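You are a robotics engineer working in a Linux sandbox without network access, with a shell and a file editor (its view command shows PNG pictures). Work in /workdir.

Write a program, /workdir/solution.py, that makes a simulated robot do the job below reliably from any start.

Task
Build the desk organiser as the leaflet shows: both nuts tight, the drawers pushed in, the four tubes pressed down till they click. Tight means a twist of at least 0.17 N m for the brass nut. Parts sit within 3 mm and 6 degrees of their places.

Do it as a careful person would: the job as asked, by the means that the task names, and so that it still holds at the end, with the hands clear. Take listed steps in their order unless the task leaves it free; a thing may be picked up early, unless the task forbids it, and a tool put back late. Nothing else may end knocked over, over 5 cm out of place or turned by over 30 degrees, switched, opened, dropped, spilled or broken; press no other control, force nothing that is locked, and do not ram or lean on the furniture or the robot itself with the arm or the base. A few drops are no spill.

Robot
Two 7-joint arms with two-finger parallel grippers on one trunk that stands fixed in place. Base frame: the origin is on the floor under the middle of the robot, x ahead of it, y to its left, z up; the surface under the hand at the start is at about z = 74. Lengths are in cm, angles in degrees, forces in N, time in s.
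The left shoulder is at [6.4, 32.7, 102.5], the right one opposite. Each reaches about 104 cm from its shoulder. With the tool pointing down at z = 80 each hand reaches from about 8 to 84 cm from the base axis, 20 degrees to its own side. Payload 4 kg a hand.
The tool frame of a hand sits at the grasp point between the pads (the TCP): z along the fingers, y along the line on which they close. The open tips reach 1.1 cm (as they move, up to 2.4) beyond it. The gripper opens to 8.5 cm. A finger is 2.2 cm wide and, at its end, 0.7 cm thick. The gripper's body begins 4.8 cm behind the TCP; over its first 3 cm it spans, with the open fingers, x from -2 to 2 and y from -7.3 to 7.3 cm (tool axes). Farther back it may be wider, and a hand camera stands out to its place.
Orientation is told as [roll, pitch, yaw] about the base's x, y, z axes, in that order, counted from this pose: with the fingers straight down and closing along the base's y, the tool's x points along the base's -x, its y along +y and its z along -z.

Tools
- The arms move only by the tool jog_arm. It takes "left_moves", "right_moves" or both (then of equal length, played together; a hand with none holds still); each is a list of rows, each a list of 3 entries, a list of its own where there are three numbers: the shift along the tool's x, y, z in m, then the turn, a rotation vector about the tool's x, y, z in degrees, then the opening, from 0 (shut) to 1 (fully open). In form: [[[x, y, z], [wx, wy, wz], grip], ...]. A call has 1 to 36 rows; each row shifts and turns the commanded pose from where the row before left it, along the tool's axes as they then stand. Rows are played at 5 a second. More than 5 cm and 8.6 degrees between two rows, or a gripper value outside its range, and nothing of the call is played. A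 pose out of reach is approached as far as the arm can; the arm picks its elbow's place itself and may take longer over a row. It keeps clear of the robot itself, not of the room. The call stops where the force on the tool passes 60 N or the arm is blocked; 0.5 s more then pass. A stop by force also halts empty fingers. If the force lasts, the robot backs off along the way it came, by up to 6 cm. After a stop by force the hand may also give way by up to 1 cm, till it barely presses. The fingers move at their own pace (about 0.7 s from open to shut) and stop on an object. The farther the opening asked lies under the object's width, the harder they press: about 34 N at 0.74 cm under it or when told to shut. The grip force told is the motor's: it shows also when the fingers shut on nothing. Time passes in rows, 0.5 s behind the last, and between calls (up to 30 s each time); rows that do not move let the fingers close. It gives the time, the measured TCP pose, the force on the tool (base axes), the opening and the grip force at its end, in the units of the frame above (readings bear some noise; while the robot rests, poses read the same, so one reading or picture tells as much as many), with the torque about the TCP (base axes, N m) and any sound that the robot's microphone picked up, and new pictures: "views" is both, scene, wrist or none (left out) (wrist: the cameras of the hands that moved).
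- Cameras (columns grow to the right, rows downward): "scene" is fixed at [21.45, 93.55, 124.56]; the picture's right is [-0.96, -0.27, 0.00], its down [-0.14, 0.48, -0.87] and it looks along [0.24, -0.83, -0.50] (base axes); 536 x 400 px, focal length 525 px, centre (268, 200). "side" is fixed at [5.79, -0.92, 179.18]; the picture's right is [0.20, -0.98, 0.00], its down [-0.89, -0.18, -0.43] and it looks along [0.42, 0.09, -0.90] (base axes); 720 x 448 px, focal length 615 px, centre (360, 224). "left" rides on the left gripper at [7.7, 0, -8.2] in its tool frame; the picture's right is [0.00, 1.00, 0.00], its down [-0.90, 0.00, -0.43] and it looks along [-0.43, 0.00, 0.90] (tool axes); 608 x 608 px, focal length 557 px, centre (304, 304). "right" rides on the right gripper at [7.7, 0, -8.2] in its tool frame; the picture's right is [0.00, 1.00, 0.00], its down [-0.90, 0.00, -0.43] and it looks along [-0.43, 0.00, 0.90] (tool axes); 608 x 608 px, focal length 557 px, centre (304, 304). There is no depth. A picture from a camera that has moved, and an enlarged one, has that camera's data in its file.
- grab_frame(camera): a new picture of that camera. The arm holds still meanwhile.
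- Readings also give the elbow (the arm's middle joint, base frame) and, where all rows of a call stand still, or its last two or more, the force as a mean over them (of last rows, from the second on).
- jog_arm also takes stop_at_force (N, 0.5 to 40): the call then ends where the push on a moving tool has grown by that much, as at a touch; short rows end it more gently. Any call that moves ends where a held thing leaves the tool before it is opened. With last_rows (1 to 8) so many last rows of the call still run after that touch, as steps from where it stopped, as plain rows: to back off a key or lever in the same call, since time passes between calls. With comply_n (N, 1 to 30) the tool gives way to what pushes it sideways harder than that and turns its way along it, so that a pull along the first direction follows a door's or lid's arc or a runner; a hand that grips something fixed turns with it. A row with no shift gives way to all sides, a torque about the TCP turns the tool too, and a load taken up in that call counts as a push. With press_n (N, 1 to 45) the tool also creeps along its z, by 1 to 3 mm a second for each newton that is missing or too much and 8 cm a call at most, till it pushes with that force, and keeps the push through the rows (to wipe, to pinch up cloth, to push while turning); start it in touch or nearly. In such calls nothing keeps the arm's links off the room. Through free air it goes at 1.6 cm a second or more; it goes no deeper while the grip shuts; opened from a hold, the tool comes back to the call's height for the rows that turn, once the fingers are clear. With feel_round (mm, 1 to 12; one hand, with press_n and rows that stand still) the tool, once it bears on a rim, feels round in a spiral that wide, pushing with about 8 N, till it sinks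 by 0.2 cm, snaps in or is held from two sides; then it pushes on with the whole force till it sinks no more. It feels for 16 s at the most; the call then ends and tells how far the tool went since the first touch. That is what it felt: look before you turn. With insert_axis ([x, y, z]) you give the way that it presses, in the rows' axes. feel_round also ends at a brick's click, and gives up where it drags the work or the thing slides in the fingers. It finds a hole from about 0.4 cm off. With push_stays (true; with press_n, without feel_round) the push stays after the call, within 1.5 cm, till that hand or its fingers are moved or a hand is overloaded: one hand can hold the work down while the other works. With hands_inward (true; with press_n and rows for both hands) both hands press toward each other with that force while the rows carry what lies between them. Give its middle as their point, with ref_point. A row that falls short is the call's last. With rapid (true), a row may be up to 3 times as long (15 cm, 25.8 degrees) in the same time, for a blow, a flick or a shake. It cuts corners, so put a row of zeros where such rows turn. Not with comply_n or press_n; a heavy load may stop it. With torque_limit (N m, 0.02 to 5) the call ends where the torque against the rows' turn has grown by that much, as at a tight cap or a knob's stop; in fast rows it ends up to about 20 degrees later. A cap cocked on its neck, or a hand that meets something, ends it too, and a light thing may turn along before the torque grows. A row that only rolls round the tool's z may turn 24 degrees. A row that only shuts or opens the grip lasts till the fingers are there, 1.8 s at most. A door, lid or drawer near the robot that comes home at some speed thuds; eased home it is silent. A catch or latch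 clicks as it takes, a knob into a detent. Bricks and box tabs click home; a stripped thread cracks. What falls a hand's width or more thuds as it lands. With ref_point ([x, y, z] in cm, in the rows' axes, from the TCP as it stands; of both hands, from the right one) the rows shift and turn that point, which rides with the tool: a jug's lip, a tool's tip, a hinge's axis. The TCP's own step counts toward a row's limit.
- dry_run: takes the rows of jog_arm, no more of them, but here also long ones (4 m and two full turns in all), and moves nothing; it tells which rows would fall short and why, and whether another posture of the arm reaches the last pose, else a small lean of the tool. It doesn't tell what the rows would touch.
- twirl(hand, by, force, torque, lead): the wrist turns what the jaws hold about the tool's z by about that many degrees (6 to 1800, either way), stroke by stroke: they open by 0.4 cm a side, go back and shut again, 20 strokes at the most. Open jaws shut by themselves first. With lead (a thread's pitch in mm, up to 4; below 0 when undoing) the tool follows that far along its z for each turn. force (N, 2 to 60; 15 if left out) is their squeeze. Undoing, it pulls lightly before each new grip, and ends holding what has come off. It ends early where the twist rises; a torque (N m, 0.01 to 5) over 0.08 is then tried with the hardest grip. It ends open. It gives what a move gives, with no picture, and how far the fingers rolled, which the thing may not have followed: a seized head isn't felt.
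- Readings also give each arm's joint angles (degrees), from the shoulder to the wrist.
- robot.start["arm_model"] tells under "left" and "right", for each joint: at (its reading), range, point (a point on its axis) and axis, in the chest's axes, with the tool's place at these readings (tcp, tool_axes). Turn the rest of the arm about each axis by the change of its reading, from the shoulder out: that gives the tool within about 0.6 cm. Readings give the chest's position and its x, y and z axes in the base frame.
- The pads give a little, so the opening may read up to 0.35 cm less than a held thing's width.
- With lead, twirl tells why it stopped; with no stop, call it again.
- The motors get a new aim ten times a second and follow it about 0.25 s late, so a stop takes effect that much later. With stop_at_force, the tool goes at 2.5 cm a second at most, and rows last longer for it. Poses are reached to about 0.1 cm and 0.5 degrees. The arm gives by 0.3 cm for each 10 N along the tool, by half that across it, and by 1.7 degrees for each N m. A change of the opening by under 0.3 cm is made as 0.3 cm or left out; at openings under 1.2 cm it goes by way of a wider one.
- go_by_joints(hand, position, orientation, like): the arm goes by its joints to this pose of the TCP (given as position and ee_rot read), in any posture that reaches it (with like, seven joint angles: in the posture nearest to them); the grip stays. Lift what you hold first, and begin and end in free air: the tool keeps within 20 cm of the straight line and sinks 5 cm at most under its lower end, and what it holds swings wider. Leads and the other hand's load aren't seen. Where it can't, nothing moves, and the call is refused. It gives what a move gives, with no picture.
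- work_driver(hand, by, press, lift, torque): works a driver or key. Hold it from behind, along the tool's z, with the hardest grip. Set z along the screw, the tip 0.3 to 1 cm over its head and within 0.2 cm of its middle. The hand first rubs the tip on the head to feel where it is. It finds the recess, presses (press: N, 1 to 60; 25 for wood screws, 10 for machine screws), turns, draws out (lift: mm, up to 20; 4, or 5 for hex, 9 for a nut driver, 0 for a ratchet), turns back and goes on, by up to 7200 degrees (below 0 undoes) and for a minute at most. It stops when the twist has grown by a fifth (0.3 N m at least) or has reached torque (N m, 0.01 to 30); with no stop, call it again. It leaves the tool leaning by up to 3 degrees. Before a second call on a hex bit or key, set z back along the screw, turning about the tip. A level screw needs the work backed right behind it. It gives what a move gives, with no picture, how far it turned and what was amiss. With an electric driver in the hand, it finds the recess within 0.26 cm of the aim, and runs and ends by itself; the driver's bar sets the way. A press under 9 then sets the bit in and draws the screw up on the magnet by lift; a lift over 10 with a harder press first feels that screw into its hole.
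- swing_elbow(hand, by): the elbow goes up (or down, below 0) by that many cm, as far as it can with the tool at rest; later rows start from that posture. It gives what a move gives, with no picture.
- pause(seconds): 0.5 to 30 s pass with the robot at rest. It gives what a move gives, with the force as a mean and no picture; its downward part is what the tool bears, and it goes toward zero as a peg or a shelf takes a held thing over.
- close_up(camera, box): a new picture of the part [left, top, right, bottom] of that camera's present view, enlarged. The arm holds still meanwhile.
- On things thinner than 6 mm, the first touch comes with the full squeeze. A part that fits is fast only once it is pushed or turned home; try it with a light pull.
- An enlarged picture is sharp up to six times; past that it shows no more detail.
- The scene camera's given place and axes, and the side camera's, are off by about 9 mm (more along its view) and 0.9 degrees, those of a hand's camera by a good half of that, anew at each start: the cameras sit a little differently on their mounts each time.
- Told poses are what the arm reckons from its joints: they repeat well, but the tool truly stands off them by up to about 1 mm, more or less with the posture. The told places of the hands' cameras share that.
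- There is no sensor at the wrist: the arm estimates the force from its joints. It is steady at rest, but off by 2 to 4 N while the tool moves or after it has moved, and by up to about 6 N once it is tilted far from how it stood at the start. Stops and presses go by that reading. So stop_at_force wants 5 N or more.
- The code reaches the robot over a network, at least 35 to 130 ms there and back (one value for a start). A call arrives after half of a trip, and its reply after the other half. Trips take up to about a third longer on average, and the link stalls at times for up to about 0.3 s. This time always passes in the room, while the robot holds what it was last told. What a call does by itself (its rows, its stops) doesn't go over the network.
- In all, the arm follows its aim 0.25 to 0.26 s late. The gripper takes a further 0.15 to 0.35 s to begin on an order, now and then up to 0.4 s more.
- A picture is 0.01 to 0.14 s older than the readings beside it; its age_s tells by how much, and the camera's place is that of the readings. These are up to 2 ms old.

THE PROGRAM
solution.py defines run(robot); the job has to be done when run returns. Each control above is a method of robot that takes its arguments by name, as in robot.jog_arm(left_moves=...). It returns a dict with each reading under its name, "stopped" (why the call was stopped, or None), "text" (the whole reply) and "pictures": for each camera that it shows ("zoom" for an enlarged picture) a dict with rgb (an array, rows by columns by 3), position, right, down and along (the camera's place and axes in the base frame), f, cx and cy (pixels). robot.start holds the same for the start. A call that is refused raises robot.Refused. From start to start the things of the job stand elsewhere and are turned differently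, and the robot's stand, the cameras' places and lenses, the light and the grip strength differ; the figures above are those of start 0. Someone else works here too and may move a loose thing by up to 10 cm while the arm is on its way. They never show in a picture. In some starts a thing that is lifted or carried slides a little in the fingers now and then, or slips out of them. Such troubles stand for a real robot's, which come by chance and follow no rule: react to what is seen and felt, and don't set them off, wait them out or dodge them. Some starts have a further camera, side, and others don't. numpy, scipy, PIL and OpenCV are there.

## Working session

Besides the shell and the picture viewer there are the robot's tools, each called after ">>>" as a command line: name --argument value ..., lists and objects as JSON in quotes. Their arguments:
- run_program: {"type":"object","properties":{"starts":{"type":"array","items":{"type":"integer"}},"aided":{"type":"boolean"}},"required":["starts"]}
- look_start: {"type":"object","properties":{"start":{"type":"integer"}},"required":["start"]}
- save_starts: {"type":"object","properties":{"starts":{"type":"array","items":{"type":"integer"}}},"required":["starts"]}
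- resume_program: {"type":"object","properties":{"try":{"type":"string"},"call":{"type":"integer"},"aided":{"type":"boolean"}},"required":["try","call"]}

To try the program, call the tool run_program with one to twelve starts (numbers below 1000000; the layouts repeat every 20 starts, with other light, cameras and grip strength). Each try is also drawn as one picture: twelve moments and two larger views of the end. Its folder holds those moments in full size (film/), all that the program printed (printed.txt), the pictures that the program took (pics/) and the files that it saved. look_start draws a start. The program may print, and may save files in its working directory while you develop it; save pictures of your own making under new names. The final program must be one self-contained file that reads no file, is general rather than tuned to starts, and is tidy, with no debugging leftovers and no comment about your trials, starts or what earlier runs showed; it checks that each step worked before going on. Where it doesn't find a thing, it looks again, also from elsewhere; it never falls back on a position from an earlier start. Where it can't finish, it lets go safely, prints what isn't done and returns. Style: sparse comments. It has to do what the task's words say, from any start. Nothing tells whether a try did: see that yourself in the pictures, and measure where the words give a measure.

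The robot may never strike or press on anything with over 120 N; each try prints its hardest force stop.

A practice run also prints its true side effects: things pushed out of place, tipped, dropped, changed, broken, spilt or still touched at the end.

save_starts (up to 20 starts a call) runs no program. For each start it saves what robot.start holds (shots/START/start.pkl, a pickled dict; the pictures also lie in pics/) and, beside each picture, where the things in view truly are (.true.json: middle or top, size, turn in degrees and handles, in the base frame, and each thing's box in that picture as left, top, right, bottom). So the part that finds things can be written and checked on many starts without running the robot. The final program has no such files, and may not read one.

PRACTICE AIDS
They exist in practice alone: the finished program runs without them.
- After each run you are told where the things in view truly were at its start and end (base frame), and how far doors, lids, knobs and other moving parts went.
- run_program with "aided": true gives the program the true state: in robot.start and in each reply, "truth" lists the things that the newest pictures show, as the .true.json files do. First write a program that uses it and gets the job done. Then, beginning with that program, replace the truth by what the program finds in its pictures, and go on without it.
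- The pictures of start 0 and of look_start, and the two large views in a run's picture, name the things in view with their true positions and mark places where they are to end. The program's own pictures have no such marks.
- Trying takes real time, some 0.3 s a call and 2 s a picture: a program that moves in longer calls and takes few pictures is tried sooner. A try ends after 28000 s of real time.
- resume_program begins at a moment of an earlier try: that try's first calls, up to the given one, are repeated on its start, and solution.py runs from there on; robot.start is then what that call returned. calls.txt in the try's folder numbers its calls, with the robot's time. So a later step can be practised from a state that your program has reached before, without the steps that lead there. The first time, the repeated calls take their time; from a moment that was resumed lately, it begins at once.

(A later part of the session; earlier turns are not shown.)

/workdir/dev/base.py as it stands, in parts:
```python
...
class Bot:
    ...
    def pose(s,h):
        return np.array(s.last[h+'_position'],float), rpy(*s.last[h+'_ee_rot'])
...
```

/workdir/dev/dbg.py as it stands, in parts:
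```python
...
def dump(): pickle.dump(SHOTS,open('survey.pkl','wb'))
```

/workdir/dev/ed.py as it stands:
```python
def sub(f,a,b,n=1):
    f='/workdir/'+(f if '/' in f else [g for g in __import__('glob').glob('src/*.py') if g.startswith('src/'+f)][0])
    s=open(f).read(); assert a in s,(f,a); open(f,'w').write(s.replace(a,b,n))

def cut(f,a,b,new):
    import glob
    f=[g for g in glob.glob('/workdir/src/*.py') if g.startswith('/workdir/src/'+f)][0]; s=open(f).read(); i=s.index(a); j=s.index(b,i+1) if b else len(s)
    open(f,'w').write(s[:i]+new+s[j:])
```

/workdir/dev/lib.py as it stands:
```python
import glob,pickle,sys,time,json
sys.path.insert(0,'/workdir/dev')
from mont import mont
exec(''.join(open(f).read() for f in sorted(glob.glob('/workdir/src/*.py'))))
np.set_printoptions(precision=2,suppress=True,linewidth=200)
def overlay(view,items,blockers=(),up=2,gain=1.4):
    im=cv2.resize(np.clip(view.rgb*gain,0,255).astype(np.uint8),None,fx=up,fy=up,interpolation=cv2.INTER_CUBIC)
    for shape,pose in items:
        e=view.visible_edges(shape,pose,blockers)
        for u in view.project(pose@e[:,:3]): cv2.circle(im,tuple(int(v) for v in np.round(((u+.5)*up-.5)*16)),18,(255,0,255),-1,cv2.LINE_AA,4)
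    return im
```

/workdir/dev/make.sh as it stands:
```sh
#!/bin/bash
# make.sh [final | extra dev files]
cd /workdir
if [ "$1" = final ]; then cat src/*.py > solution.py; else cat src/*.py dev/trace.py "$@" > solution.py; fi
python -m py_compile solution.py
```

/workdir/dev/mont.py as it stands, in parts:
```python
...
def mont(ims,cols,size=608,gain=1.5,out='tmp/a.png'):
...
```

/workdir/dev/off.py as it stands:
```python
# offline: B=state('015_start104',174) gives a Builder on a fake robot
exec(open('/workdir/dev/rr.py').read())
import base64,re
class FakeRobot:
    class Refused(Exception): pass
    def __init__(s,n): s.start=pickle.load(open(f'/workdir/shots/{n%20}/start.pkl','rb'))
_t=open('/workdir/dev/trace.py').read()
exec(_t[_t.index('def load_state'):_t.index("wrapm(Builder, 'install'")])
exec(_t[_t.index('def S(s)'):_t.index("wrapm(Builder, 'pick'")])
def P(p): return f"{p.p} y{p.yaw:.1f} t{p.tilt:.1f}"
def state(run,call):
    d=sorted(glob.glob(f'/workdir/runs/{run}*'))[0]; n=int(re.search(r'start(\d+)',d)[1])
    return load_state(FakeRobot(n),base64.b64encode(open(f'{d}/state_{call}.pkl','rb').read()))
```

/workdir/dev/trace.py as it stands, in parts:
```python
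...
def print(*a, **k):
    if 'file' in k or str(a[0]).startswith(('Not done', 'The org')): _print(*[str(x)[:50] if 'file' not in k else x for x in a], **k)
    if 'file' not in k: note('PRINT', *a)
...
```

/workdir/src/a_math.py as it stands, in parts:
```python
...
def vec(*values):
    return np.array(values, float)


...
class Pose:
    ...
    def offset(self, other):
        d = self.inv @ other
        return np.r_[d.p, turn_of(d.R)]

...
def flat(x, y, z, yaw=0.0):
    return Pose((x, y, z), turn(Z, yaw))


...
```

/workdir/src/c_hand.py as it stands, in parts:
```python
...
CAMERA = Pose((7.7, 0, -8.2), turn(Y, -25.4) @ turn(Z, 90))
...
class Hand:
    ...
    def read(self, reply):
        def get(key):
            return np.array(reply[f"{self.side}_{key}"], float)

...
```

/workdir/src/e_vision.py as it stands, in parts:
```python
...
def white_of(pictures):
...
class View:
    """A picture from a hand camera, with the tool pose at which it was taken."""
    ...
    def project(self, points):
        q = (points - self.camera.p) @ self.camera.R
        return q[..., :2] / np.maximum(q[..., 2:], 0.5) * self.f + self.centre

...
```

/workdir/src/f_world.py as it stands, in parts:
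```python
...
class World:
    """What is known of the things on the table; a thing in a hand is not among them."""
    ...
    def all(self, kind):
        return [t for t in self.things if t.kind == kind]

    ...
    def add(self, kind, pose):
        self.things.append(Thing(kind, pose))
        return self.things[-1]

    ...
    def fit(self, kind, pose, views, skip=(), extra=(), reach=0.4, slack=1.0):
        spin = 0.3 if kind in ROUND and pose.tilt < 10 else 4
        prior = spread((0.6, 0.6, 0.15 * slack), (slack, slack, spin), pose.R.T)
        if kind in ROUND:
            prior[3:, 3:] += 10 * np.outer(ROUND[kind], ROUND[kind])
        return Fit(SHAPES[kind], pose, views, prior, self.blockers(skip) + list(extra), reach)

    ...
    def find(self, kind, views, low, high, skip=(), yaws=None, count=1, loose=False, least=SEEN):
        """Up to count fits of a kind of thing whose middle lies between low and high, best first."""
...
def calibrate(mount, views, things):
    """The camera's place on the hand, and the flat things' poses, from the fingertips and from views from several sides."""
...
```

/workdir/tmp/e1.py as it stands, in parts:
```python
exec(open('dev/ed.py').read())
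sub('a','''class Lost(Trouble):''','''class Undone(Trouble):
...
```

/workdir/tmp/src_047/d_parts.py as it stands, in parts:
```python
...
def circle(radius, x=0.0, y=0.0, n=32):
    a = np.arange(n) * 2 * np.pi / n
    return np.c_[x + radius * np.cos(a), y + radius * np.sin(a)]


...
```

```bash
cd /workdir; cp solution.py tmp/final_056.py; python3 - <<'E'
from PIL import Image, ImageDraw
import glob,os
fs=sorted(glob.glob('runs/056_start237/pics/*_left.png'))[:10]
print([os.path.basename(f) for f in fs])
W=Image.new('RGB',(1600,800))
for i,f in enumerate(fs[1:9]):
    im=Image.open(f).resize((400,400)); ImageDraw.Draw(im).text((5,5),os.path.basename(f),fill='yellow'); W.paste(im,(i%4*400,i//4*400))
W.save('tmp/a.png')
E
sed -n '/^def calibrate/,/^def [a-z_]*(/p' src/*.py; sed -n '/^class View/,/^def /p' src/e_vision.py
```

```text
['000_left.png', '008_left.png', '030_left.png', '035_left.png', '040_left.png', '044_left.png', '048_left.png', '052_left.png', '056_left.png', '065_left.png']
def calibrate(mount, views, things):
    """The camera's place on the hand, and the flat things' poses, from the fingertips and from views from several sides."""
    poses, pads = [t.pose for t in things], pad_outline(FULL_OPENING)
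    still, brightest = copy.copy(views[0]), np.max([v.smooth for v in views], axis=0)
    for reach in (0, 0, 30, 5, 3):
        sights, rough = [], not reach
        for view, (i, thing) in itertools.product(views, enumerate(things)):
            view.camera, pose = view.tool @ mount, poses[i]
            if rough:
                middle, yaws = (pose @ thing.shape.middle)[:2], pose.yaw + vec(-1.5, 0, 1.5)
                spots = lifted(grid(middle - 2.5, middle + 2.5, 0.5), pose.p[2])
                pose = next((p for _, p in search(view, thing.shape, Pose(), yaws, spots, 0.5, 1, True)), pose)
            fit = Fit(thing.shape, pose, [view], spread((1, 1, 1), (1, 1, 2)), reach=0.5 if rough else 0.25)
            if fit.quality > 0.7 and fit.count > 120:
                noise = np.linalg.inv(fit.information) + np.diag([0.05] * 3 + [0.1] * 3) ** 2
                sights.append((view.tool, view.camera.inv @ fit.pose, i, np.linalg.cholesky(np.linalg.inv(noise)).T))
        # The wide search must not see the edges within the dark fingers.
        still.camera, still.smooth = mount, np.maximum(brightest, np.float32(0.55 * still.white + 12) * (reach > 9))
        targets, normals, weights = still.find_edges(pads, Pose(), reach or 1)

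        def unpack(x):
            return CAMERA.nudged(x[:6]), [flat(a, b, x[6], yaw) for a, b, yaw in x[7:].reshape(-1, 3)]

        def misses(x):
            still.camera, at = unpack(x)
            outline = ((targets - still.project(pads[:, :3])) * normals).sum(1) * np.minimum(weights, 1) * bool(reach) / 2
            return np.concatenate([x[:6] / np.repeat((0.9, 0.5), 3), (x[6:] - first[6:]) / 5, outline]
                                  + [w @ (tool @ still.camera @ seen).offset(at[i]) for tool, seen, i, w in sights])

        first = np.concatenate([CAMERA.offset(mount), poses[0].p[2:]] + [np.r_[p.p[:2], p.yaw] for p in poses])
        x = least_squares(misses, first, loss="soft_l1", f_scale=1.5).x
        mount, poses = unpack(x)
    for view in views:
        view.camera = view.tool @ mount
    fingers, others = np.split(abs(misses(x)[len(x):]), [len(pads)])
    good = (others.reshape(-1, 6).max(1) < 3) & (((fingers < 0.7) & (weights > 0.3)).mean() > 0.75)
    return mount, poses, len({id(s[0]) for s, ok in zip(sights, good) if ok})


class Grasp:
    """A way to hold a part: the tips end depth beyond the point, and the pads' middle lies aside of it."""

    def __init__(self, point, closing, approach, depth, width, spare, cost=0.0, fine=True, aside=0.0):
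        R = np.array([np.cross(closing, approach), closing, approach]).T
        self.point = np.array(point, float)
        self.tool = Pose(self.point + R @ vec(aside, 0, depth - tip_reach(width)), R)
        self.width, self.opening, self.cost, self.fine = width, min(width + spare, FULL_OPENING), cost, fine


def leaning(point, closing, approach, leans, depth, width, spare, cost=0.0, fine=True, aside=0.0):
class View:
    """A picture from a hand camera, with the tool pose at which it was taken."""

    def __init__(self, picture, tcp, mount, opening, white=None):
        axes = Rotation.from_matrix(np.array([picture["right"], picture["down"], picture["along"]]).T).as_matrix()
        self.tool = Pose(tcp, axes @ CAMERA.R.T)
        self.camera = self.tool @ mount
        self.f, self.centre = picture["f"], vec(picture["cx"], picture["cy"]) - 0.5
        self.rgb, self.fingers = np.asarray(picture["rgb"]), gripper(opening)
        self.white = white_of([self.rgb]) if white is None else white
        self.size = vec(*self.rgb.shape[1::-1])
        self.smooth = cv2.GaussianBlur(np.float32(self.rgb), (0, 0), 0.8) + 12
        self.paints, self.tracings = {}, {}

    def project(self, points):
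        q = (points - self.camera.p) @ self.camera.R
        return q[..., :2] / np.maximum(q[..., 2:], 0.5) * self.f + self.centre

    def on_level(self, pixels, z):
        pixels = np.atleast_2d(pixels)
        rays = lifted((pixels - self.centre) / self.f, 1) @ self.camera.R.T
        return self.camera.p + rays * ((z - self.camera.p[2]) / np.minimum(rays[:, 2:], -0.05))

    def inside(self, pixels, border=3):
        return ((pixels > border) & (pixels < self.size - 1 - border)).all(-1)

    def scale(self, point):
        return self.f / max(norm(point - self.camera.p), 1.0)

    def blind(self):
        """The fingers and the picture's border."""
        mask = np.ones(self.rgb.shape[:2], np.uint8)
        mask[2:-2, 2:-2] = 0
        for prism in self.fingers.prisms[5:]:
            cv2.fillConvexPoly(mask, cv2.convexHull(np.int32(self.project(self.tool @ prism.corners))), 1)
        return cv2.dilate(mask, np.ones((5, 5), np.uint8)) > 0

    def chroma(self):
        logs = np.log(cv2.GaussianBlur(np.float32(self.rgb), (0, 0), 1.1) / np.float32(self.white) + 0.06)
        return logs[..., :2] - logs[..., 1:]

    def paint(self, name):
        """How well each pixel matches the paint, from 0 to 1."""
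        if name not in self.paints:
            a, b, width = map(np.float32, PAINTS[name])
            d = self.chroma - a
            d -= np.clip(d @ (b - a) / ((b - a) @ (b - a)), 0, 1)[..., None] * (b - a)
            match = 1 / (1 + ((d * d).sum(2) / (1.7 * width) ** 2) ** 3)
            if name == "brass":
                glare = (self.smooth[..., 1] > 1.55 * self.white[1]) & (self.chroma[..., 1] > 0.08) & (self.chroma[..., 0] < 0.1)
                match = np.maximum(match, np.float32(0.8) * glare)
            self.paints[name] = np.where(self.blind, np.float32(0.5), match)
        return self.paints[name]

    def edge_gaps(self):
        """For each direction, the distance from each pixel to the next edge that runs across it."""
        tones = cv2.transform(np.log(self.smooth), TONES)
        dx, dy = (cv2.Sobel(tones, -1, *d, scale=0.125) for d in ((1, 0), (0, 1)))
        xx, yy, xy = (dx * dx).sum(2), (dy * dy).sum(2), (dx * dy).sum(2)
        way = 0.5 * np.arctan2(2 * xy, xx - yy)
        size = np.sqrt(np.hypot(2 * xy, xx - yy))
        low = max(0.018, 2.5 * float(np.median(size)))
        edges = cv2.Canny(*(np.int16(1000 * size * f(way)) for f in (np.cos, np.sin)), 1000 * low, 1800 * low, L2gradient=True)
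        edges = (edges > 0) & ~self.blind
        return np.array([cv2.distanceTransform(np.uint8(~(edges & (abs(wrap(way / np.pi * DIRECTIONS - k, DIRECTIONS)) < 0.95))),
                                               cv2.DIST_L2, 3) for k in range(DIRECTIONS)])

    def cells(self, pixels):
        column, row = np.moveaxis(np.clip(pixels + 0.5, 0, self.size - 1).astype(int), -1, 0)
        return row, column

    def sample(self, image, points):
        """The image's values where the points show, and -1 for those out of sight."""
        pixels = self.project(points)
        return np.where(self.inside(pixels) & ~self.blind[self.cells(pixels)], np.float32(image[self.cells(pixels)]), -1)

    def unhidden(self, points, blockers):
        """Which points are in the picture and not behind the fingers or the (shape, pose, margin) blockers."""
        seen = self.inside(self.project(points))
        for shape, pose, margin in [(self.fingers, self.tool, 0.06), *blockers]:
            eye, local = pose.inv @ self.camera.p, pose.inv @ points
            if not seen.any():
                break
            if np.linalg.norm(np.cross(unit(local[seen] - eye), shape.middle - eye), axis=1).min() > shape.radius + 0.3:
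                continue
            for prism in shape.prisms:
                if prism.distance(eye[None])[0] > 1.5:
                    seen[seen] = ~prism.hides(eye, local[seen], margin)
        return seen

    def visible_edges(self, shape, pose, blockers):
        e = shape.edges
        e = e[facing(e, unit(pose.inv @ self.camera.p - e[:, :3]))]
        return e[self.unhidden(pose @ e[:, :3], [*itself(shape, pose), *blockers])]

    def tracing(self, shape, pose):
        """A mask of the pixels along the edges of a shape."""
        if pose not in self.tracings:
            e = self.visible_edges(shape, pose, [])
            ends = np.stack([self.project(pose @ (e[:, :3] + s * e[:, 3:6])) for s in (0.25, -0.25)], 1)
            width = max(round(0.3 * self.scale(pose @ shape.middle)), 3)
            self.tracings[pose] = cv2.polylines(np.zeros(self.blind.shape, np.uint8), np.int32(ends + 0.5), False, 1, width) > 0
        return self.tracings[pose]

    def colour_match(self, shape, pose, blockers):
        """The paint of each visible point of the shape's faces, and how well the picture matches it."""
        s = shape.skin
        keep = ((unit(pose.inv @ self.camera.p - s[:, :3]) * s[:, 3:]).sum(1) > 0.25) & (shape.paints != "steel")
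        keep[keep] = self.unhidden(pose @ s[keep, :3], [*itself(shape, pose), *blockers])
        return shape.paints[keep], self.match(shape.paints[keep], pose @ s[keep, :3])

    def match(self, paints, points):
        row, column = self.cells(self.project(points))
        match = np.zeros(row.shape)
        for name in np.unique(paints):
            match[..., paints == name] = self.paint(name)[row[..., paints == name], column[..., paints == name]]
        return match

    def across(self, edges, pose):
        """Pixels of the edge points and the picture's directions across them (for a hole's rim: inward)."""
        points = pose @ edges[:, :3]
        pixels = self.project(points)
        along = unit(self.project(points + 0.01 * edges[:, 3:6] @ pose.R.T) - pixels)
        normals = np.c_[-along[:, 1], along[:, 0]]
        flip = ((self.project(points + 0.01 * edges[:, 6:9] @ pose.R.T) - pixels) * normals).sum(1) < 0
        return pixels, np.where(flip[:, None], -normals, normals)

    def find_edges(self, edges, pose, reach):
        """Looks across each edge point for the picture's edge: its pixel, the direction across it, and a weight."""
        pixels, normals = self.across(edges, pose)
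        ticks = np.arange(-np.ceil(reach) - 2.5, np.ceil(reach) + 2.6, 0.5)
        along = np.c_[normals[:, 1], -normals[:, 0]]
        profile = 0
        for side in (-1.5, 0, 1.5):
            at = np.float32(pixels[:, None] + normals[:, None] * ticks[:, None] + side * along[:, None])
            profile += cv2.remap(self.smooth, at[..., 0], at[..., 1], cv2.INTER_CUBIC, borderMode=cv2.BORDER_REPLICATE) / 3
        rise, level, ticks = profile[:, 2:] - profile[:, :-2], profile[:, 1:-1], ticks[1:-1]
        slope = (rise / level) @ TONES.T
        strength = np.linalg.norm(slope, axis=2) * np.where((edges[:, 12:] == 2) & (slope[..., 0] > 0), 0.4, 1)
        here = strength[:, 3:-3]
        merit = np.where((here >= strength[:, 2:-4]) & (here > strength[:, 4:-2]) & (here > 0.012),
                         np.sqrt(np.minimum(here, 0.15)) * np.exp(-(ticks[3:-3] / reach) ** 2), 0)
        row, best = np.arange(len(edges)), merit.argmax(1) + 3
        weights = (merit.max(1) > 0) * strength[row, best] / 0.05
        # Relative contrast peaks on an edge's dark side; the plain contrast gives its true place.
        near = rise[row[:, None], best[:, None] + np.arange(-3, 4)] / level[row, best][:, None]
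        plain = ((near @ TONES.T) * slope[row, best][:, None]).sum(2)
        peak = plain[:, 1:-1].argmax(1) + 1
        a, b, c = (plain[row, peak + k] for k in (-1, 0, 1))
        shift = ticks[best + peak - 3] + np.clip(0.25 * (a - c) / np.minimum(a - 2 * b + c, -1e-9), -0.3, 0.3)
        return pixels + normals * shift[:, None], normals, weights


def itself(shape, pose):
```

View /workdir/tmp/a.png

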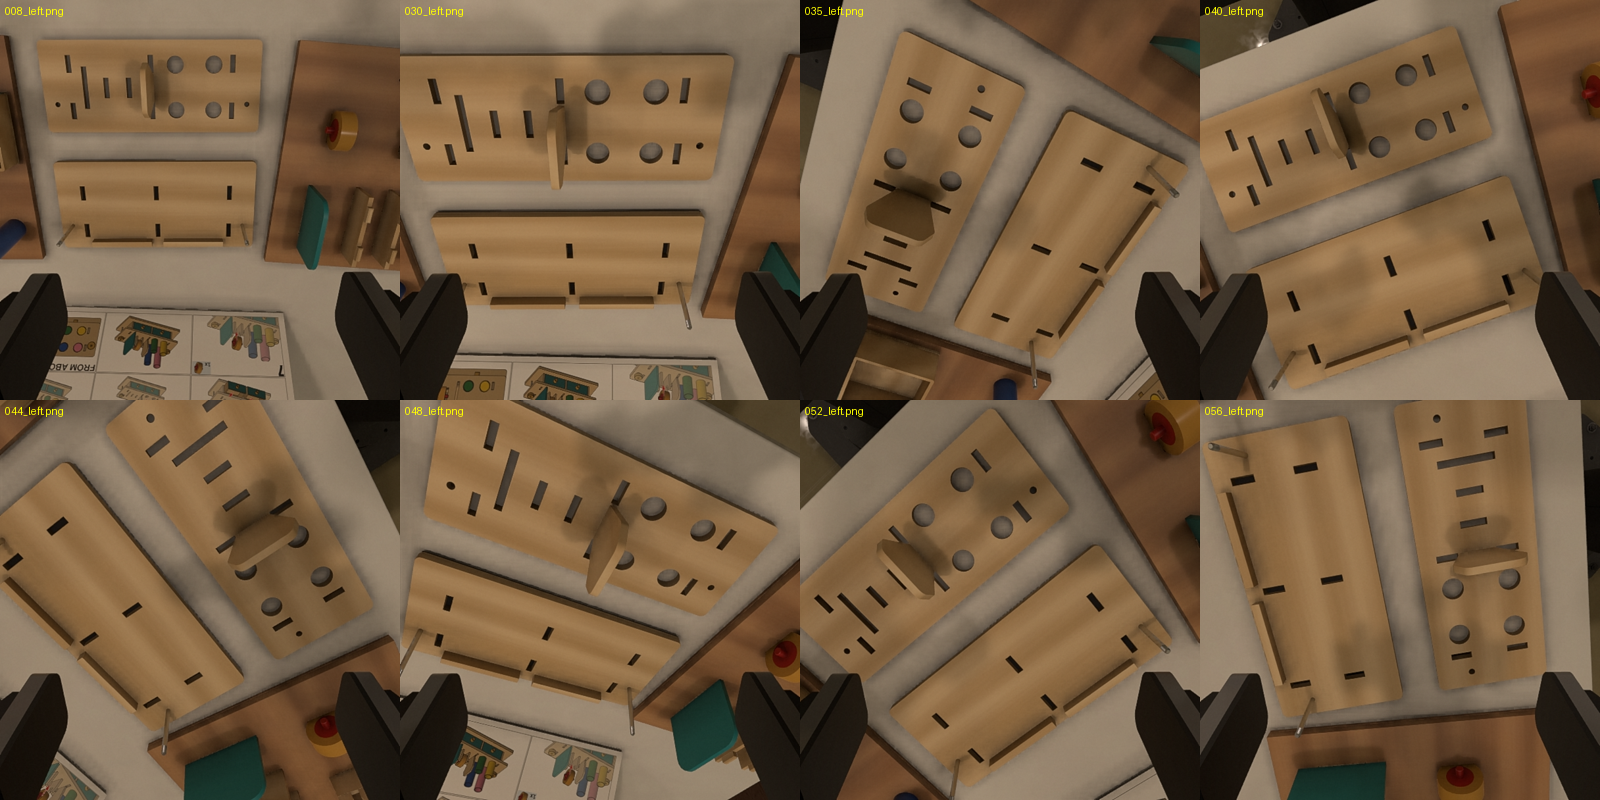

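```bash
cd /workdir; cat runs/056_start237/pics/030_left.json | head -c 600; echo; cat > tmp/cal.py <<'E'
exec(open('dev/off.py').read())
import json
from PIL import Image
def load(path, mount=CAMERA, white=None):
    j=json.load(open(path[:-4]+'.json')); j=j.get('camera',j) if isinstance(j.get('camera'),dict) else j
    j['rgb']=np.array(Image.open(path).convert('RGB'))
    axes=Rotation.from_matrix(np.array([j['right'],j['down'],j['along']]).T).as_matrix()
    tcp=np.array(j['position'])-(axes@CAMERA.R.T)@CAMERA.p
    return View(j,tcp,mount,8.5,white)
E
sed -n '/^def pad_outline/,/^def /p' src/*.py; sed -n '/^def white_of/,/^def \|^class /p' src/*.py
```

```text
{"position": [23.07, -0.75, 104.32], "right": [-0.002, 1.0, -0.0017], "down": [0.8371, 0.0026, 0.5471], "along": [0.5471, -0.0004, -0.8371], "f": 557.3, "cx": 304.0, "cy": 304.0, "age_s": 0.093}
def pad_outline(opening):
    """Edge rows along the silhouette of both fingertips, as the hand's camera sees them."""
    h, tip, rows = opening / 2, tip_reach(opening), []
    for side, (a, b) in itertools.product((1, -1), PAD_LINES):
        a, b = (vec(x, side * (h + y), tip + z) for x, y, z in (a, b))
        rows += [np.r_[a + t * (b - a), unit(b - a), X, Z, 0] for t in np.linspace(0, 1, 8)]
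    return np.array(rows)


def calibrate(mount, views, things):
def white_of(pictures):
    pixels = np.vstack([cv2.resize(np.float32(rgb), None, fx=0.25, fy=0.25, interpolation=cv2.INTER_AREA).reshape(-1, 3)
                        for rgb in pictures]) + 1
    grey = pixels[(pixels.max(1) < 1.3 * pixels.min(1)) & (pixels.max(1) < 252)]
    if len(grey) < 200:
        return vec(135, 132, 120)
    return np.median(grey[grey[:, 1] >= np.percentile(grey[:, 1], 60)], axis=0)


class View:
```

```bash
cd /workdir; cat > tmp/t2.py <<'E'
exec(open('tmp/cal.py').read())
import inspect
src=open('src/f_world.py').read()
s=src[src.index('def calibrate'):]
s=s.replace("    return mount, poses, len(", "    global DBG; DBG=dict(locals())\n    return mount, poses, len(").replace("            if fit.quality > 0.7 and","            LOG.append((reach,i,round(fit.quality,2),round(fit.support,2),round(fit.colour,2),fit.count))\n            if fit.quality > 0.7 and")
exec(s); LOG=[]
d='runs/056_start237/pics/'
W=World(); v=load(d+'008_left.png'); print('white',v.white)
for kind in ('deck','floor'):
    f=W.find(kind,[v],(20,-45),(85,45),yaws=(-45,45),loose=True)[0]; print(kind,P(f.pose),f.quality,f.colour); W.add(kind,flat(*f.pose.p[:2],W.table,f.pose.yaw))
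views=[load(d+n+'_left.png') for n in ('030','035','040','044')]
print([v.white for v in views])
m,poses,n=calibrate(CAMERA,views,W.all('floor')+W.all('deck'))
print(CAMERA.offset(m),[P(p) for p in poses],n); print(LOG[-8:]); print(np.round(DBG['others'].reshape(-1,6),1)); print(np.round(DBG['fingers'],1)); print(np.round(DBG['weights'],1))
st=DBG['still']; im=np.uint8(np.clip(st.smooth,0,255)).copy(); im=cv2.resize(im,None,fx=2,fy=2)
for p in st.project(DBG['pads'][:,:3]): cv2.circle(im,tuple(np.int32(2*p+1)),2,(255,0,0),-1)
for p in DBG['targets']: cv2.circle(im,tuple(np.int32(2*p+1)),2,(0,255,0),-1)
Image.fromarray(im[750:]).save('tmp/a.png')
E
python3 tmp/t2.py; grep -n "PAD_LINES" -A2 src/*.py | head -8
```

```text
white [135. 132. 120.]
src/f_world.py:32:PAD_LINES = [((-1.07, 0.01, -0.6), (-1.07, 0.01, -2.2)), ((-0.5, 0, -0.04), (0.55, 0, -0.04)),
src/f_world.py-33-             ((1.02, 0.2, -0.24), (1.02, 0.55, -0.24))]
src/f_world.py-34-
--
src/f_world.py:247:    for side, (a, b) in itertools.product((1, -1), PAD_LINES):
src/f_world.py-248-        a, b = (vec(x, side * (h + y), tip + z) for x, y, z in (a, b))
src/f_world.py-249-        rows += [np.r_[a + t * (b - a), unit(b - a), X, Z, 0] for t in np.linspace(0, 1, 8)]Traceback (most recent call last):
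  File "/workdir/tmp/t2.py", line 10, in <module>
    f=W.find(kind,[v],(20,-45),(85,45),yaws=(-45,45),loose=True)[0]; print(kind,P(f.pose),f.quality,f.colour); W.add(kind,flat(*f.pose.p[:2],W.table,f.pose.yaw))
      ~~~~~~~~~~~~~~~~~~~~~~~~~~~~~~~~~~~~~~~~~~~~~~~~~~~~~~~~~~^^^
IndexError: list index out of range
```

View /workdir/tmp/a.png

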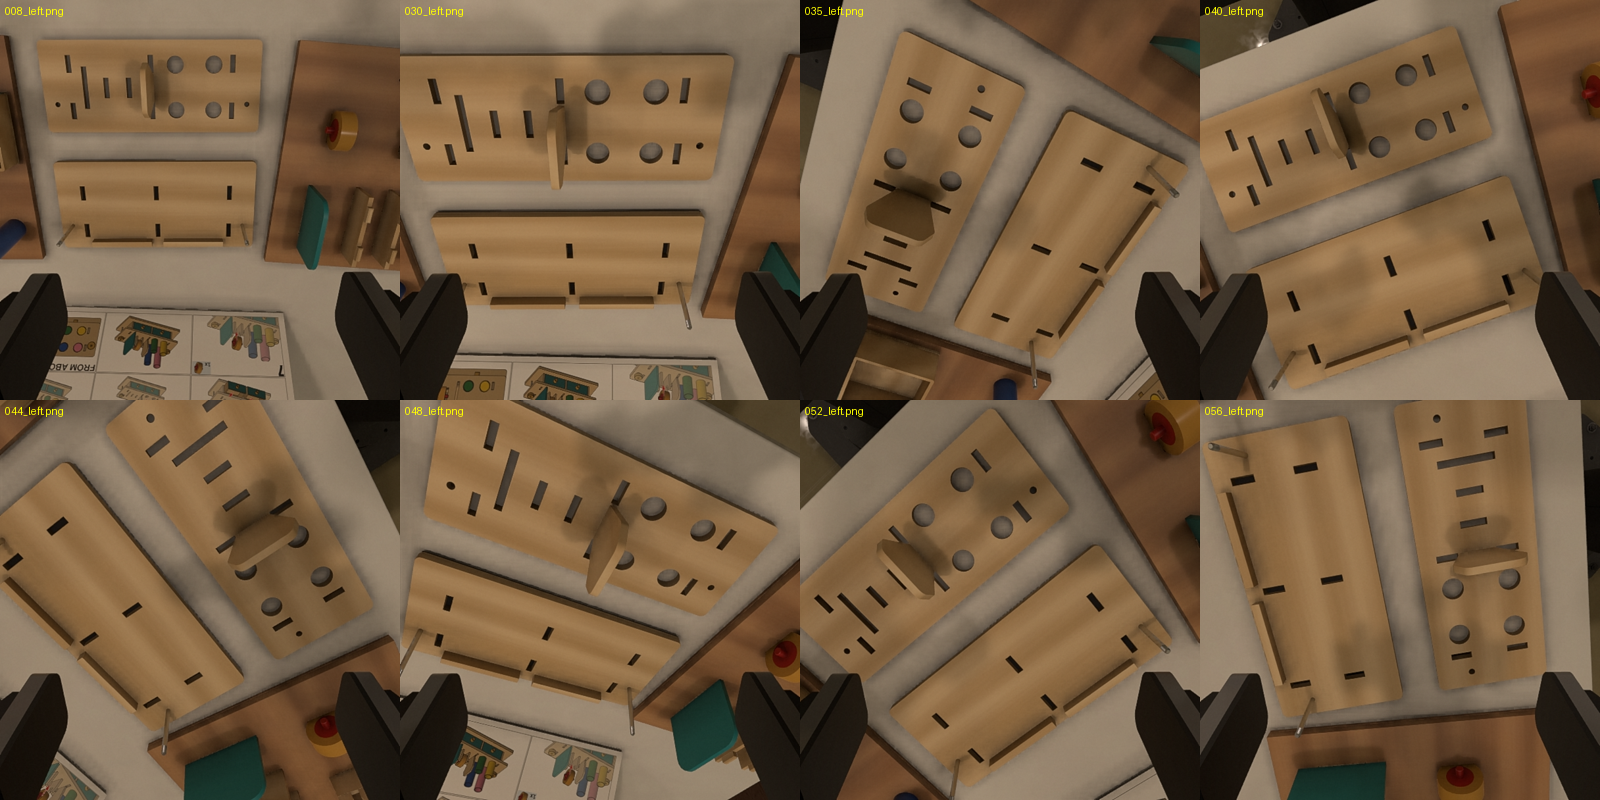

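```bash
cd /workdir; cat > tmp/t3.py <<'E'
exec(open('tmp/cal.py').read())
import os
def white_new(pictures):
    pixels = np.vstack([cv2.resize(np.float32(rgb), None, fx=0.25, fy=0.25, interpolation=cv2.INTER_AREA).reshape(-1, 3)
                        for rgb in pictures]) + 1
    warmth, green = (np.log(pixels) @ np.array([[1, 0, -1], [-0.5, 1, -0.5]]).T).T
    pale = (abs(warmth - 0.1) < 0.55) & (abs(green) < 0.2) & (pixels.max(1) < 252) & (pixels[:, 1] > 0.5 * np.percentile(pixels[:, 1], 95))
    if pale.sum() < 200:
        return vec(135, 132, 120)
    grey = pixels[pale & (abs(warmth - np.percentile(warmth[pale], 15)) < 0.15)]
    return np.median(grey[grey[:, 1] >= np.percentile(grey[:, 1], 60)], axis=0)
rows=[];seen=set()
for d in sorted(glob.glob('runs/*_start*'))[::-1]:
    n=d.split('start')[1]
    for side in ('left','right'):
        fs=sorted(glob.glob(f'{d}/pics/*_{side}.png'))
        if (n,side) in seen or len(fs)<8: continue
        seen.add((n,side))
        ims=[np.array(Image.open(f).convert('RGB')) for f in (fs[2:6] if side=='left' else fs[1:5])]
        rows.append((d,side,white_of(ims),white_new(ims),[white_new([i]) for i in ims]))
pickle.dump(rows,open('tmp/whites.pkl','wb'))
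u=lambda w: np.log(w[0]/w[2]); g=lambda w: np.log(w[1]/np.sqrt(w[0]*w[2]))
U=np.array([[u(o),u(n),g(o),g(n),o[1],n[1],max(abs(u(x)-u(n)) for x in s)] for _,_,o,n,s in rows])
print(len(rows)); print(np.round(np.percentile(U,[0,2,10,50,90,98,100],axis=0),3))
for i in np.argsort(-abs(U[:,0]-U[:,1]))[:10]: print(rows[i][:2],np.round(U[i],2))
print()
for i in np.argsort(-abs(np.log(U[:,4]/U[:,5])))[:5]: print(rows[i][:2],np.round(U[i],2))
print()
for i in np.argsort(-U[:,1])[:8]: print(rows[i][:2],np.round(U[i],2))
E
time python3 tmp/t3.py
```

```text
283
[[ -0.06  -0.11  -0.01  -0.01  89.19  99.81   0.  ]
 [ -0.03  -0.03   0.     0.   114.02 115.67   0.  ]
 [  0.02   0.02   0.01   0.01 121.83 123.58   0.  ]
 [  0.11   0.11   0.03   0.03 137.44 138.44   0.01]
 [  0.17   0.17   0.05   0.05 159.16 161.35   0.01]
 [  0.23   0.24   0.06   0.06 176.31 179.78   0.01]
 [  0.26   0.3    0.18   0.07 202.38 204.44   0.33]]
('runs/056_start237', 'left') [  0.01   0.3    0.18   0.03  89.19 137.81   0.01]
('runs/020_start129', 'right') [ -0.05  -0.11   0.02   0.03 179.31 188.     0.01]
('runs/047_start204', 'right') [  0.1    0.1    0.05   0.05 141.75 143.56   0.  ]
('runs/048_start1029', 'right') [  0.13   0.14   0.03   0.03 127.62 130.44   0.01]
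('runs/022_start157', 'right') [  0.26   0.26   0.01   0.01 173.88 161.69   0.  ]
('runs/056_start231', 'left') [  0.26   0.26   0.03   0.03 126.12 123.62   0.01]
('runs/019_start111', 'right') [  0.25   0.25  -0.01  -0.01 129.38 125.31   0.01]
('runs/056_start233', 'right') [  0.25   0.26   0.05   0.05 145.5  143.75   0.01]
('runs/016_start117', 'left') [  0.08   0.08   0.01   0.01 162.31 171.31   0.  ]
('runs/020_start129', 'left') [  0.    -0.     0.     0.   153.25 156.62   0.01]

('runs/056_start237', 'left') [  0.01   0.3    0.18   0.03  89.19 137.81   0.01]
('runs/022_start157', 'right') [  0.26   0.26   0.01   0.01 173.88 161.69   0.  ]
('runs/038_start1005', 'left') [  0.05   0.05   0.03   0.03 183.31 194.19   0.  ]
('runs/016_start117', 'left') [  0.08   0.08   0.01   0.01 162.31 171.31   0.  ]
('runs/030_start132', 'right') [  0.13   0.13   0.03   0.03 119.25 125.5    0.01]

('runs/056_start237', 'left') [  0.01   0.3    0.18   0.03  89.19 137.81   0.01]
('runs/022_start157', 'right') [  0.26   0.26   0.01   0.01 173.88 161.69   0.  ]
('runs/056_start231', 'left') [  0.26   0.26   0.03   0.03 126.12 123.62   0.01]
('runs/056_start233', 'right') [  0.25   0.26   0.05   0.05 145.5  143.75   0.01]
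('runs/019_start111', 'right') [  0.25   0.25  -0.01  -0.01 129.38 125.31   0.01]
('runs/016_start124', 'left') [  0.24   0.24   0.05   0.05 144.88 144.44   0.  ]
('runs/056_start233', 'left') [  0.24   0.24   0.04   0.04 122.31 122.19   0.01]
('runs/020_start119', 'right') [  0.23   0.23   0.07   0.07 149.19 149.12   0.01]
real	0m38.129s
user	1m4.266s
sys	0m0.595s
```

```bash
cd /workdir; cat > tmp/t4.py <<'E'
exec(open('tmp/cal.py').read())
rows=pickle.load(open('tmp/whites.pkl','rb'))
u=lambda w: np.log(w[0]/w[2])
out=[]
for d,side,o,n,s in rows:
    dev=[abs(u(x)-u(n)) for x in s]
    if max(dev)>0.03 or (d.endswith('020_start129') and side=='right'):
        fs=sorted(glob.glob(f'{d}/pics/*_{side}.png')); fs=fs[2:6] if side=='left' else fs[1:5]
        k=int(np.argmax(dev)); print(d,side,np.round(o),np.round(n),np.round(s[k]),fs[k]); out.append((d[-8:],np.array(Image.open(fs[k]).convert('RGB'))))
        if d.endswith('020_start129'):
            out.append(('129b',np.array(Image.open(fs[0]).convert('RGB'))))
mont(out,4,400)
E
python3 tmp/t4.py
```

```text
runs/037_start1011 left [104. 103.  94.] [107. 106.  97.] [95. 94. 79.] runs/037_start1011/pics/559_left.png
runs/030_start132 left [133. 132. 123.] [139. 138. 129.] [108.  97.  73.] runs/030_start132/pics/450_left.png
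runs/020_start129 right [171. 179. 181.] [173. 188. 192.] [165. 179. 183.] runs/020_start129/pics/036_right.png
```

View /workdir/tmp/a.png

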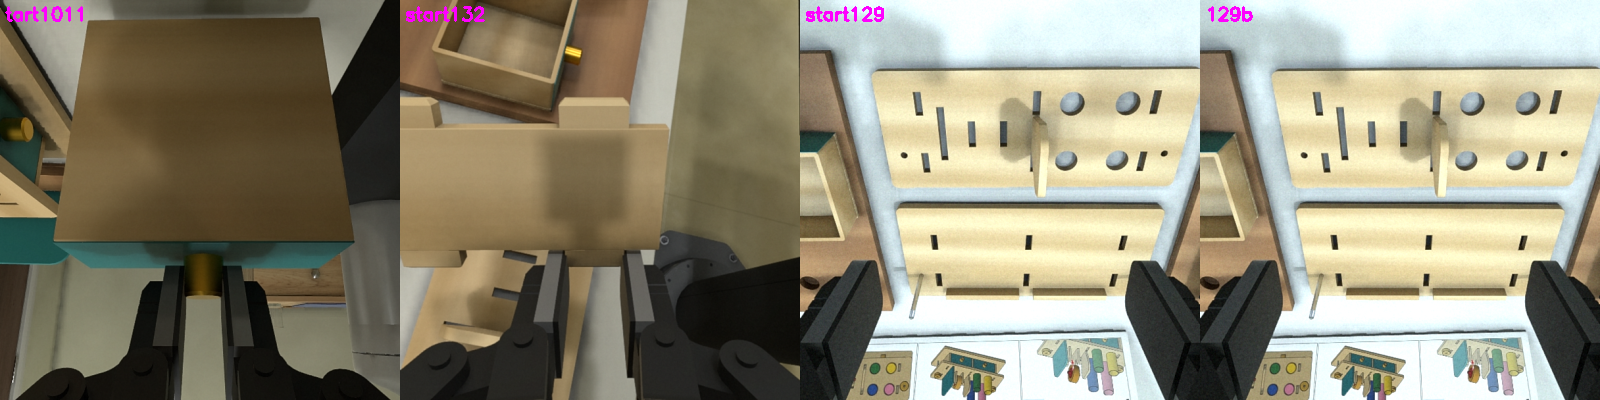

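```bash
cd /workdir; cat > tmp/e.py <<'E'
exec(open('dev/ed.py').read())
cut('e', "def white_of(pictures):", "class View:", '''def white_of(pictures):
    """The table's colour: that of the least warm among the pale pixels."""
    pixels = np.vstack([cv2.resize(np.float32(rgb), None, fx=0.25, fy=0.25, interpolation=cv2.INTER_AREA).reshape(-1, 3)
                        for rgb in pictures]) + 1
    warmth, green = np.array([[1, 0, -1], [-0.5, 1, -0.5]]) @ np.log(pixels).T
    pale = ((abs(warmth - 0.1) < 0.55) & (abs(green) < 0.2) & (pixels.max(1) < 252)
            & (pixels[:, 1] > 0.5 * np.percentile(pixels[:, 1], 95)))
    if pale.sum() < 200:
        return vec(135, 132, 120)
    grey = pixels[pale & (abs(warmth - np.percentile(warmth[pale], 15)) < 0.15)]
    return np.median(grey[grey[:, 1] >= np.percentile(grey[:, 1], 60)], axis=0)


''')
E
python3 tmp/e.py; cat dev/rr.py | head -20; dev/make.sh final; python3 tmp/t2.py
```

```text
# load a run: R=load('runs/006_start0'); R.view(n)
exec(open('/workdir/dev/lib.py').read())
from PIL import Image
class Run:
    def __init__(s,d):
        if not d.startswith('runs'): d=sorted(glob.glob(f'/workdir/runs/{d}*'))[0]
        s.d=d; s.t=pickle.load(open(d+'/trace.pkl','rb'))
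    def view(s,n):
        v=s.t['views'][n]; p,R,white=s.t['mounts'][v['side']]
        tool=Pose(*v['tool']); ax=tool.R@CAMERA.R
        rgb=np.array(Image.open(f'{s.d}/v{n:03d}.png').convert('RGB'))
        w=View(dict(rgb=rgb,right=ax[:,0],down=ax[:,1],along=ax[:,2],f=v['f'],cx=304,cy=304),tool.p,Pose(p,R),v['width'],white); w.n=n; w.side=v['side']
        return w
    def fit(s,i,k=-1,up=2,crop=True):
        f=s.t['fits'][i]; v=s.view(f['views'][k]); v.camera=Pose(*f['cams'][k]); pose=Pose(*f['pose'])
        shape=SHAPES.get(f['kind'])
        if shape is None:
            ms=[(k,SHAPES[k],Pose(p,R)) for k,p,R in f['members']]; pl=("floor", "wall", "deck", "cheek", "divider")
            shape=Assembly([m[1:] for m in ms if m[0] in pl],[m[1:] for m in ms if m[0] not in pl]); shape.corners=shape.edges[:,:3]
        im=overlay(v,[(shape,pose)],[(SHAPES.get(k) or gripper(k),Pose(p,R),m) for k,p,R,m in f['blockers']],up)
white [152.19 133.5  111.56]
deck [34.61 -4.03 74.21] y0.3 t0.5 0.9857846638203906 0.9812930681923643
floor [51.18 -3.95 73.98] y0.2 t0.5 0.9820432625710964 0.9738716072109825
[array([159.56, 140.19, 117.25], dtype=float32), array([154.81, 136.56, 114.31], dtype=float32), array([161.25, 141.81, 118.75], dtype=float32), array([150.94, 132.81, 111.  ], dtype=float32)]
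[-0.02 -0.06  0.3  -0.38 -0.03  0.31] ['[51.46 -4.   73.87] y0.1 t0.0', '[34.93 -4.   73.87] y-0.0 t0.0'] 4
[(3, 0, 0.98, 0.99, 0.98, 422), (3, 1, 0.99, 1.0, 0.98, 599), (3, 0, 0.9, 0.91, 0.98, 473), (3, 1, 0.99, 0.99, 0.97, 565), (3, 0, 0.93, 0.94, 0.98, 444), (3, 1, 0.99, 0.99, 0.97, 604), (3, 0, 0.97, 0.98, 0.98, 416), (3, 1, 0.98, 0.99, 0.98, 519)]
[[0.1 0.2 0.2 0.1 0.1 0. ]
 [0.2 0.3 0.4 0.4 0.1 0. ]
 [0.4 0.5 0.  0.  0.  0. ]
 [0.3 0.4 0.6 0.1 0.  0. ]
 [0.5 0.1 0.6 0.1 0.3 0.1]
 [0.7 0.1 0.  0.2 0.  0.1]
 [0.  0.1 0.6 0.3 0.1 0.1]
 [0.1 0.  0.1 0.2 0.1 0. ]]
[0.1 0.1 0.1 0.1 0.1 0.1 0.1 0.1 0.2 0.2 0.2 0.1 0.2 0.2 0.1 0.2 0.  0.1 0.1 0.1 0.1 0.1 0.1 0.1 0.  0.  0.1 0.1 0.  0.  0.1 0.1 0.2 0.1 0.1 0.1 0.2 0.2 0.1 0.2 0.  0.1 0.1 0.  0.  0.  0.1 0.1]
[11.9 11.7 11.8 12.7 12.4 12.  12.6 12.7 12.5 12.5 12.8 12.6 12.8 13.1 13.1 13.  12.   8.2  7.9  8.   7.9  7.9  7.9  7.8 13.3 13.  11.6 11.6 12.4 13.  10.2 10.9 13.2 12.2 12.5 12.3 13.4 13.1 12.4
 13.7 10.3  7.2  6.6  6.6  6.6  6.6  6.6  6.5]
```

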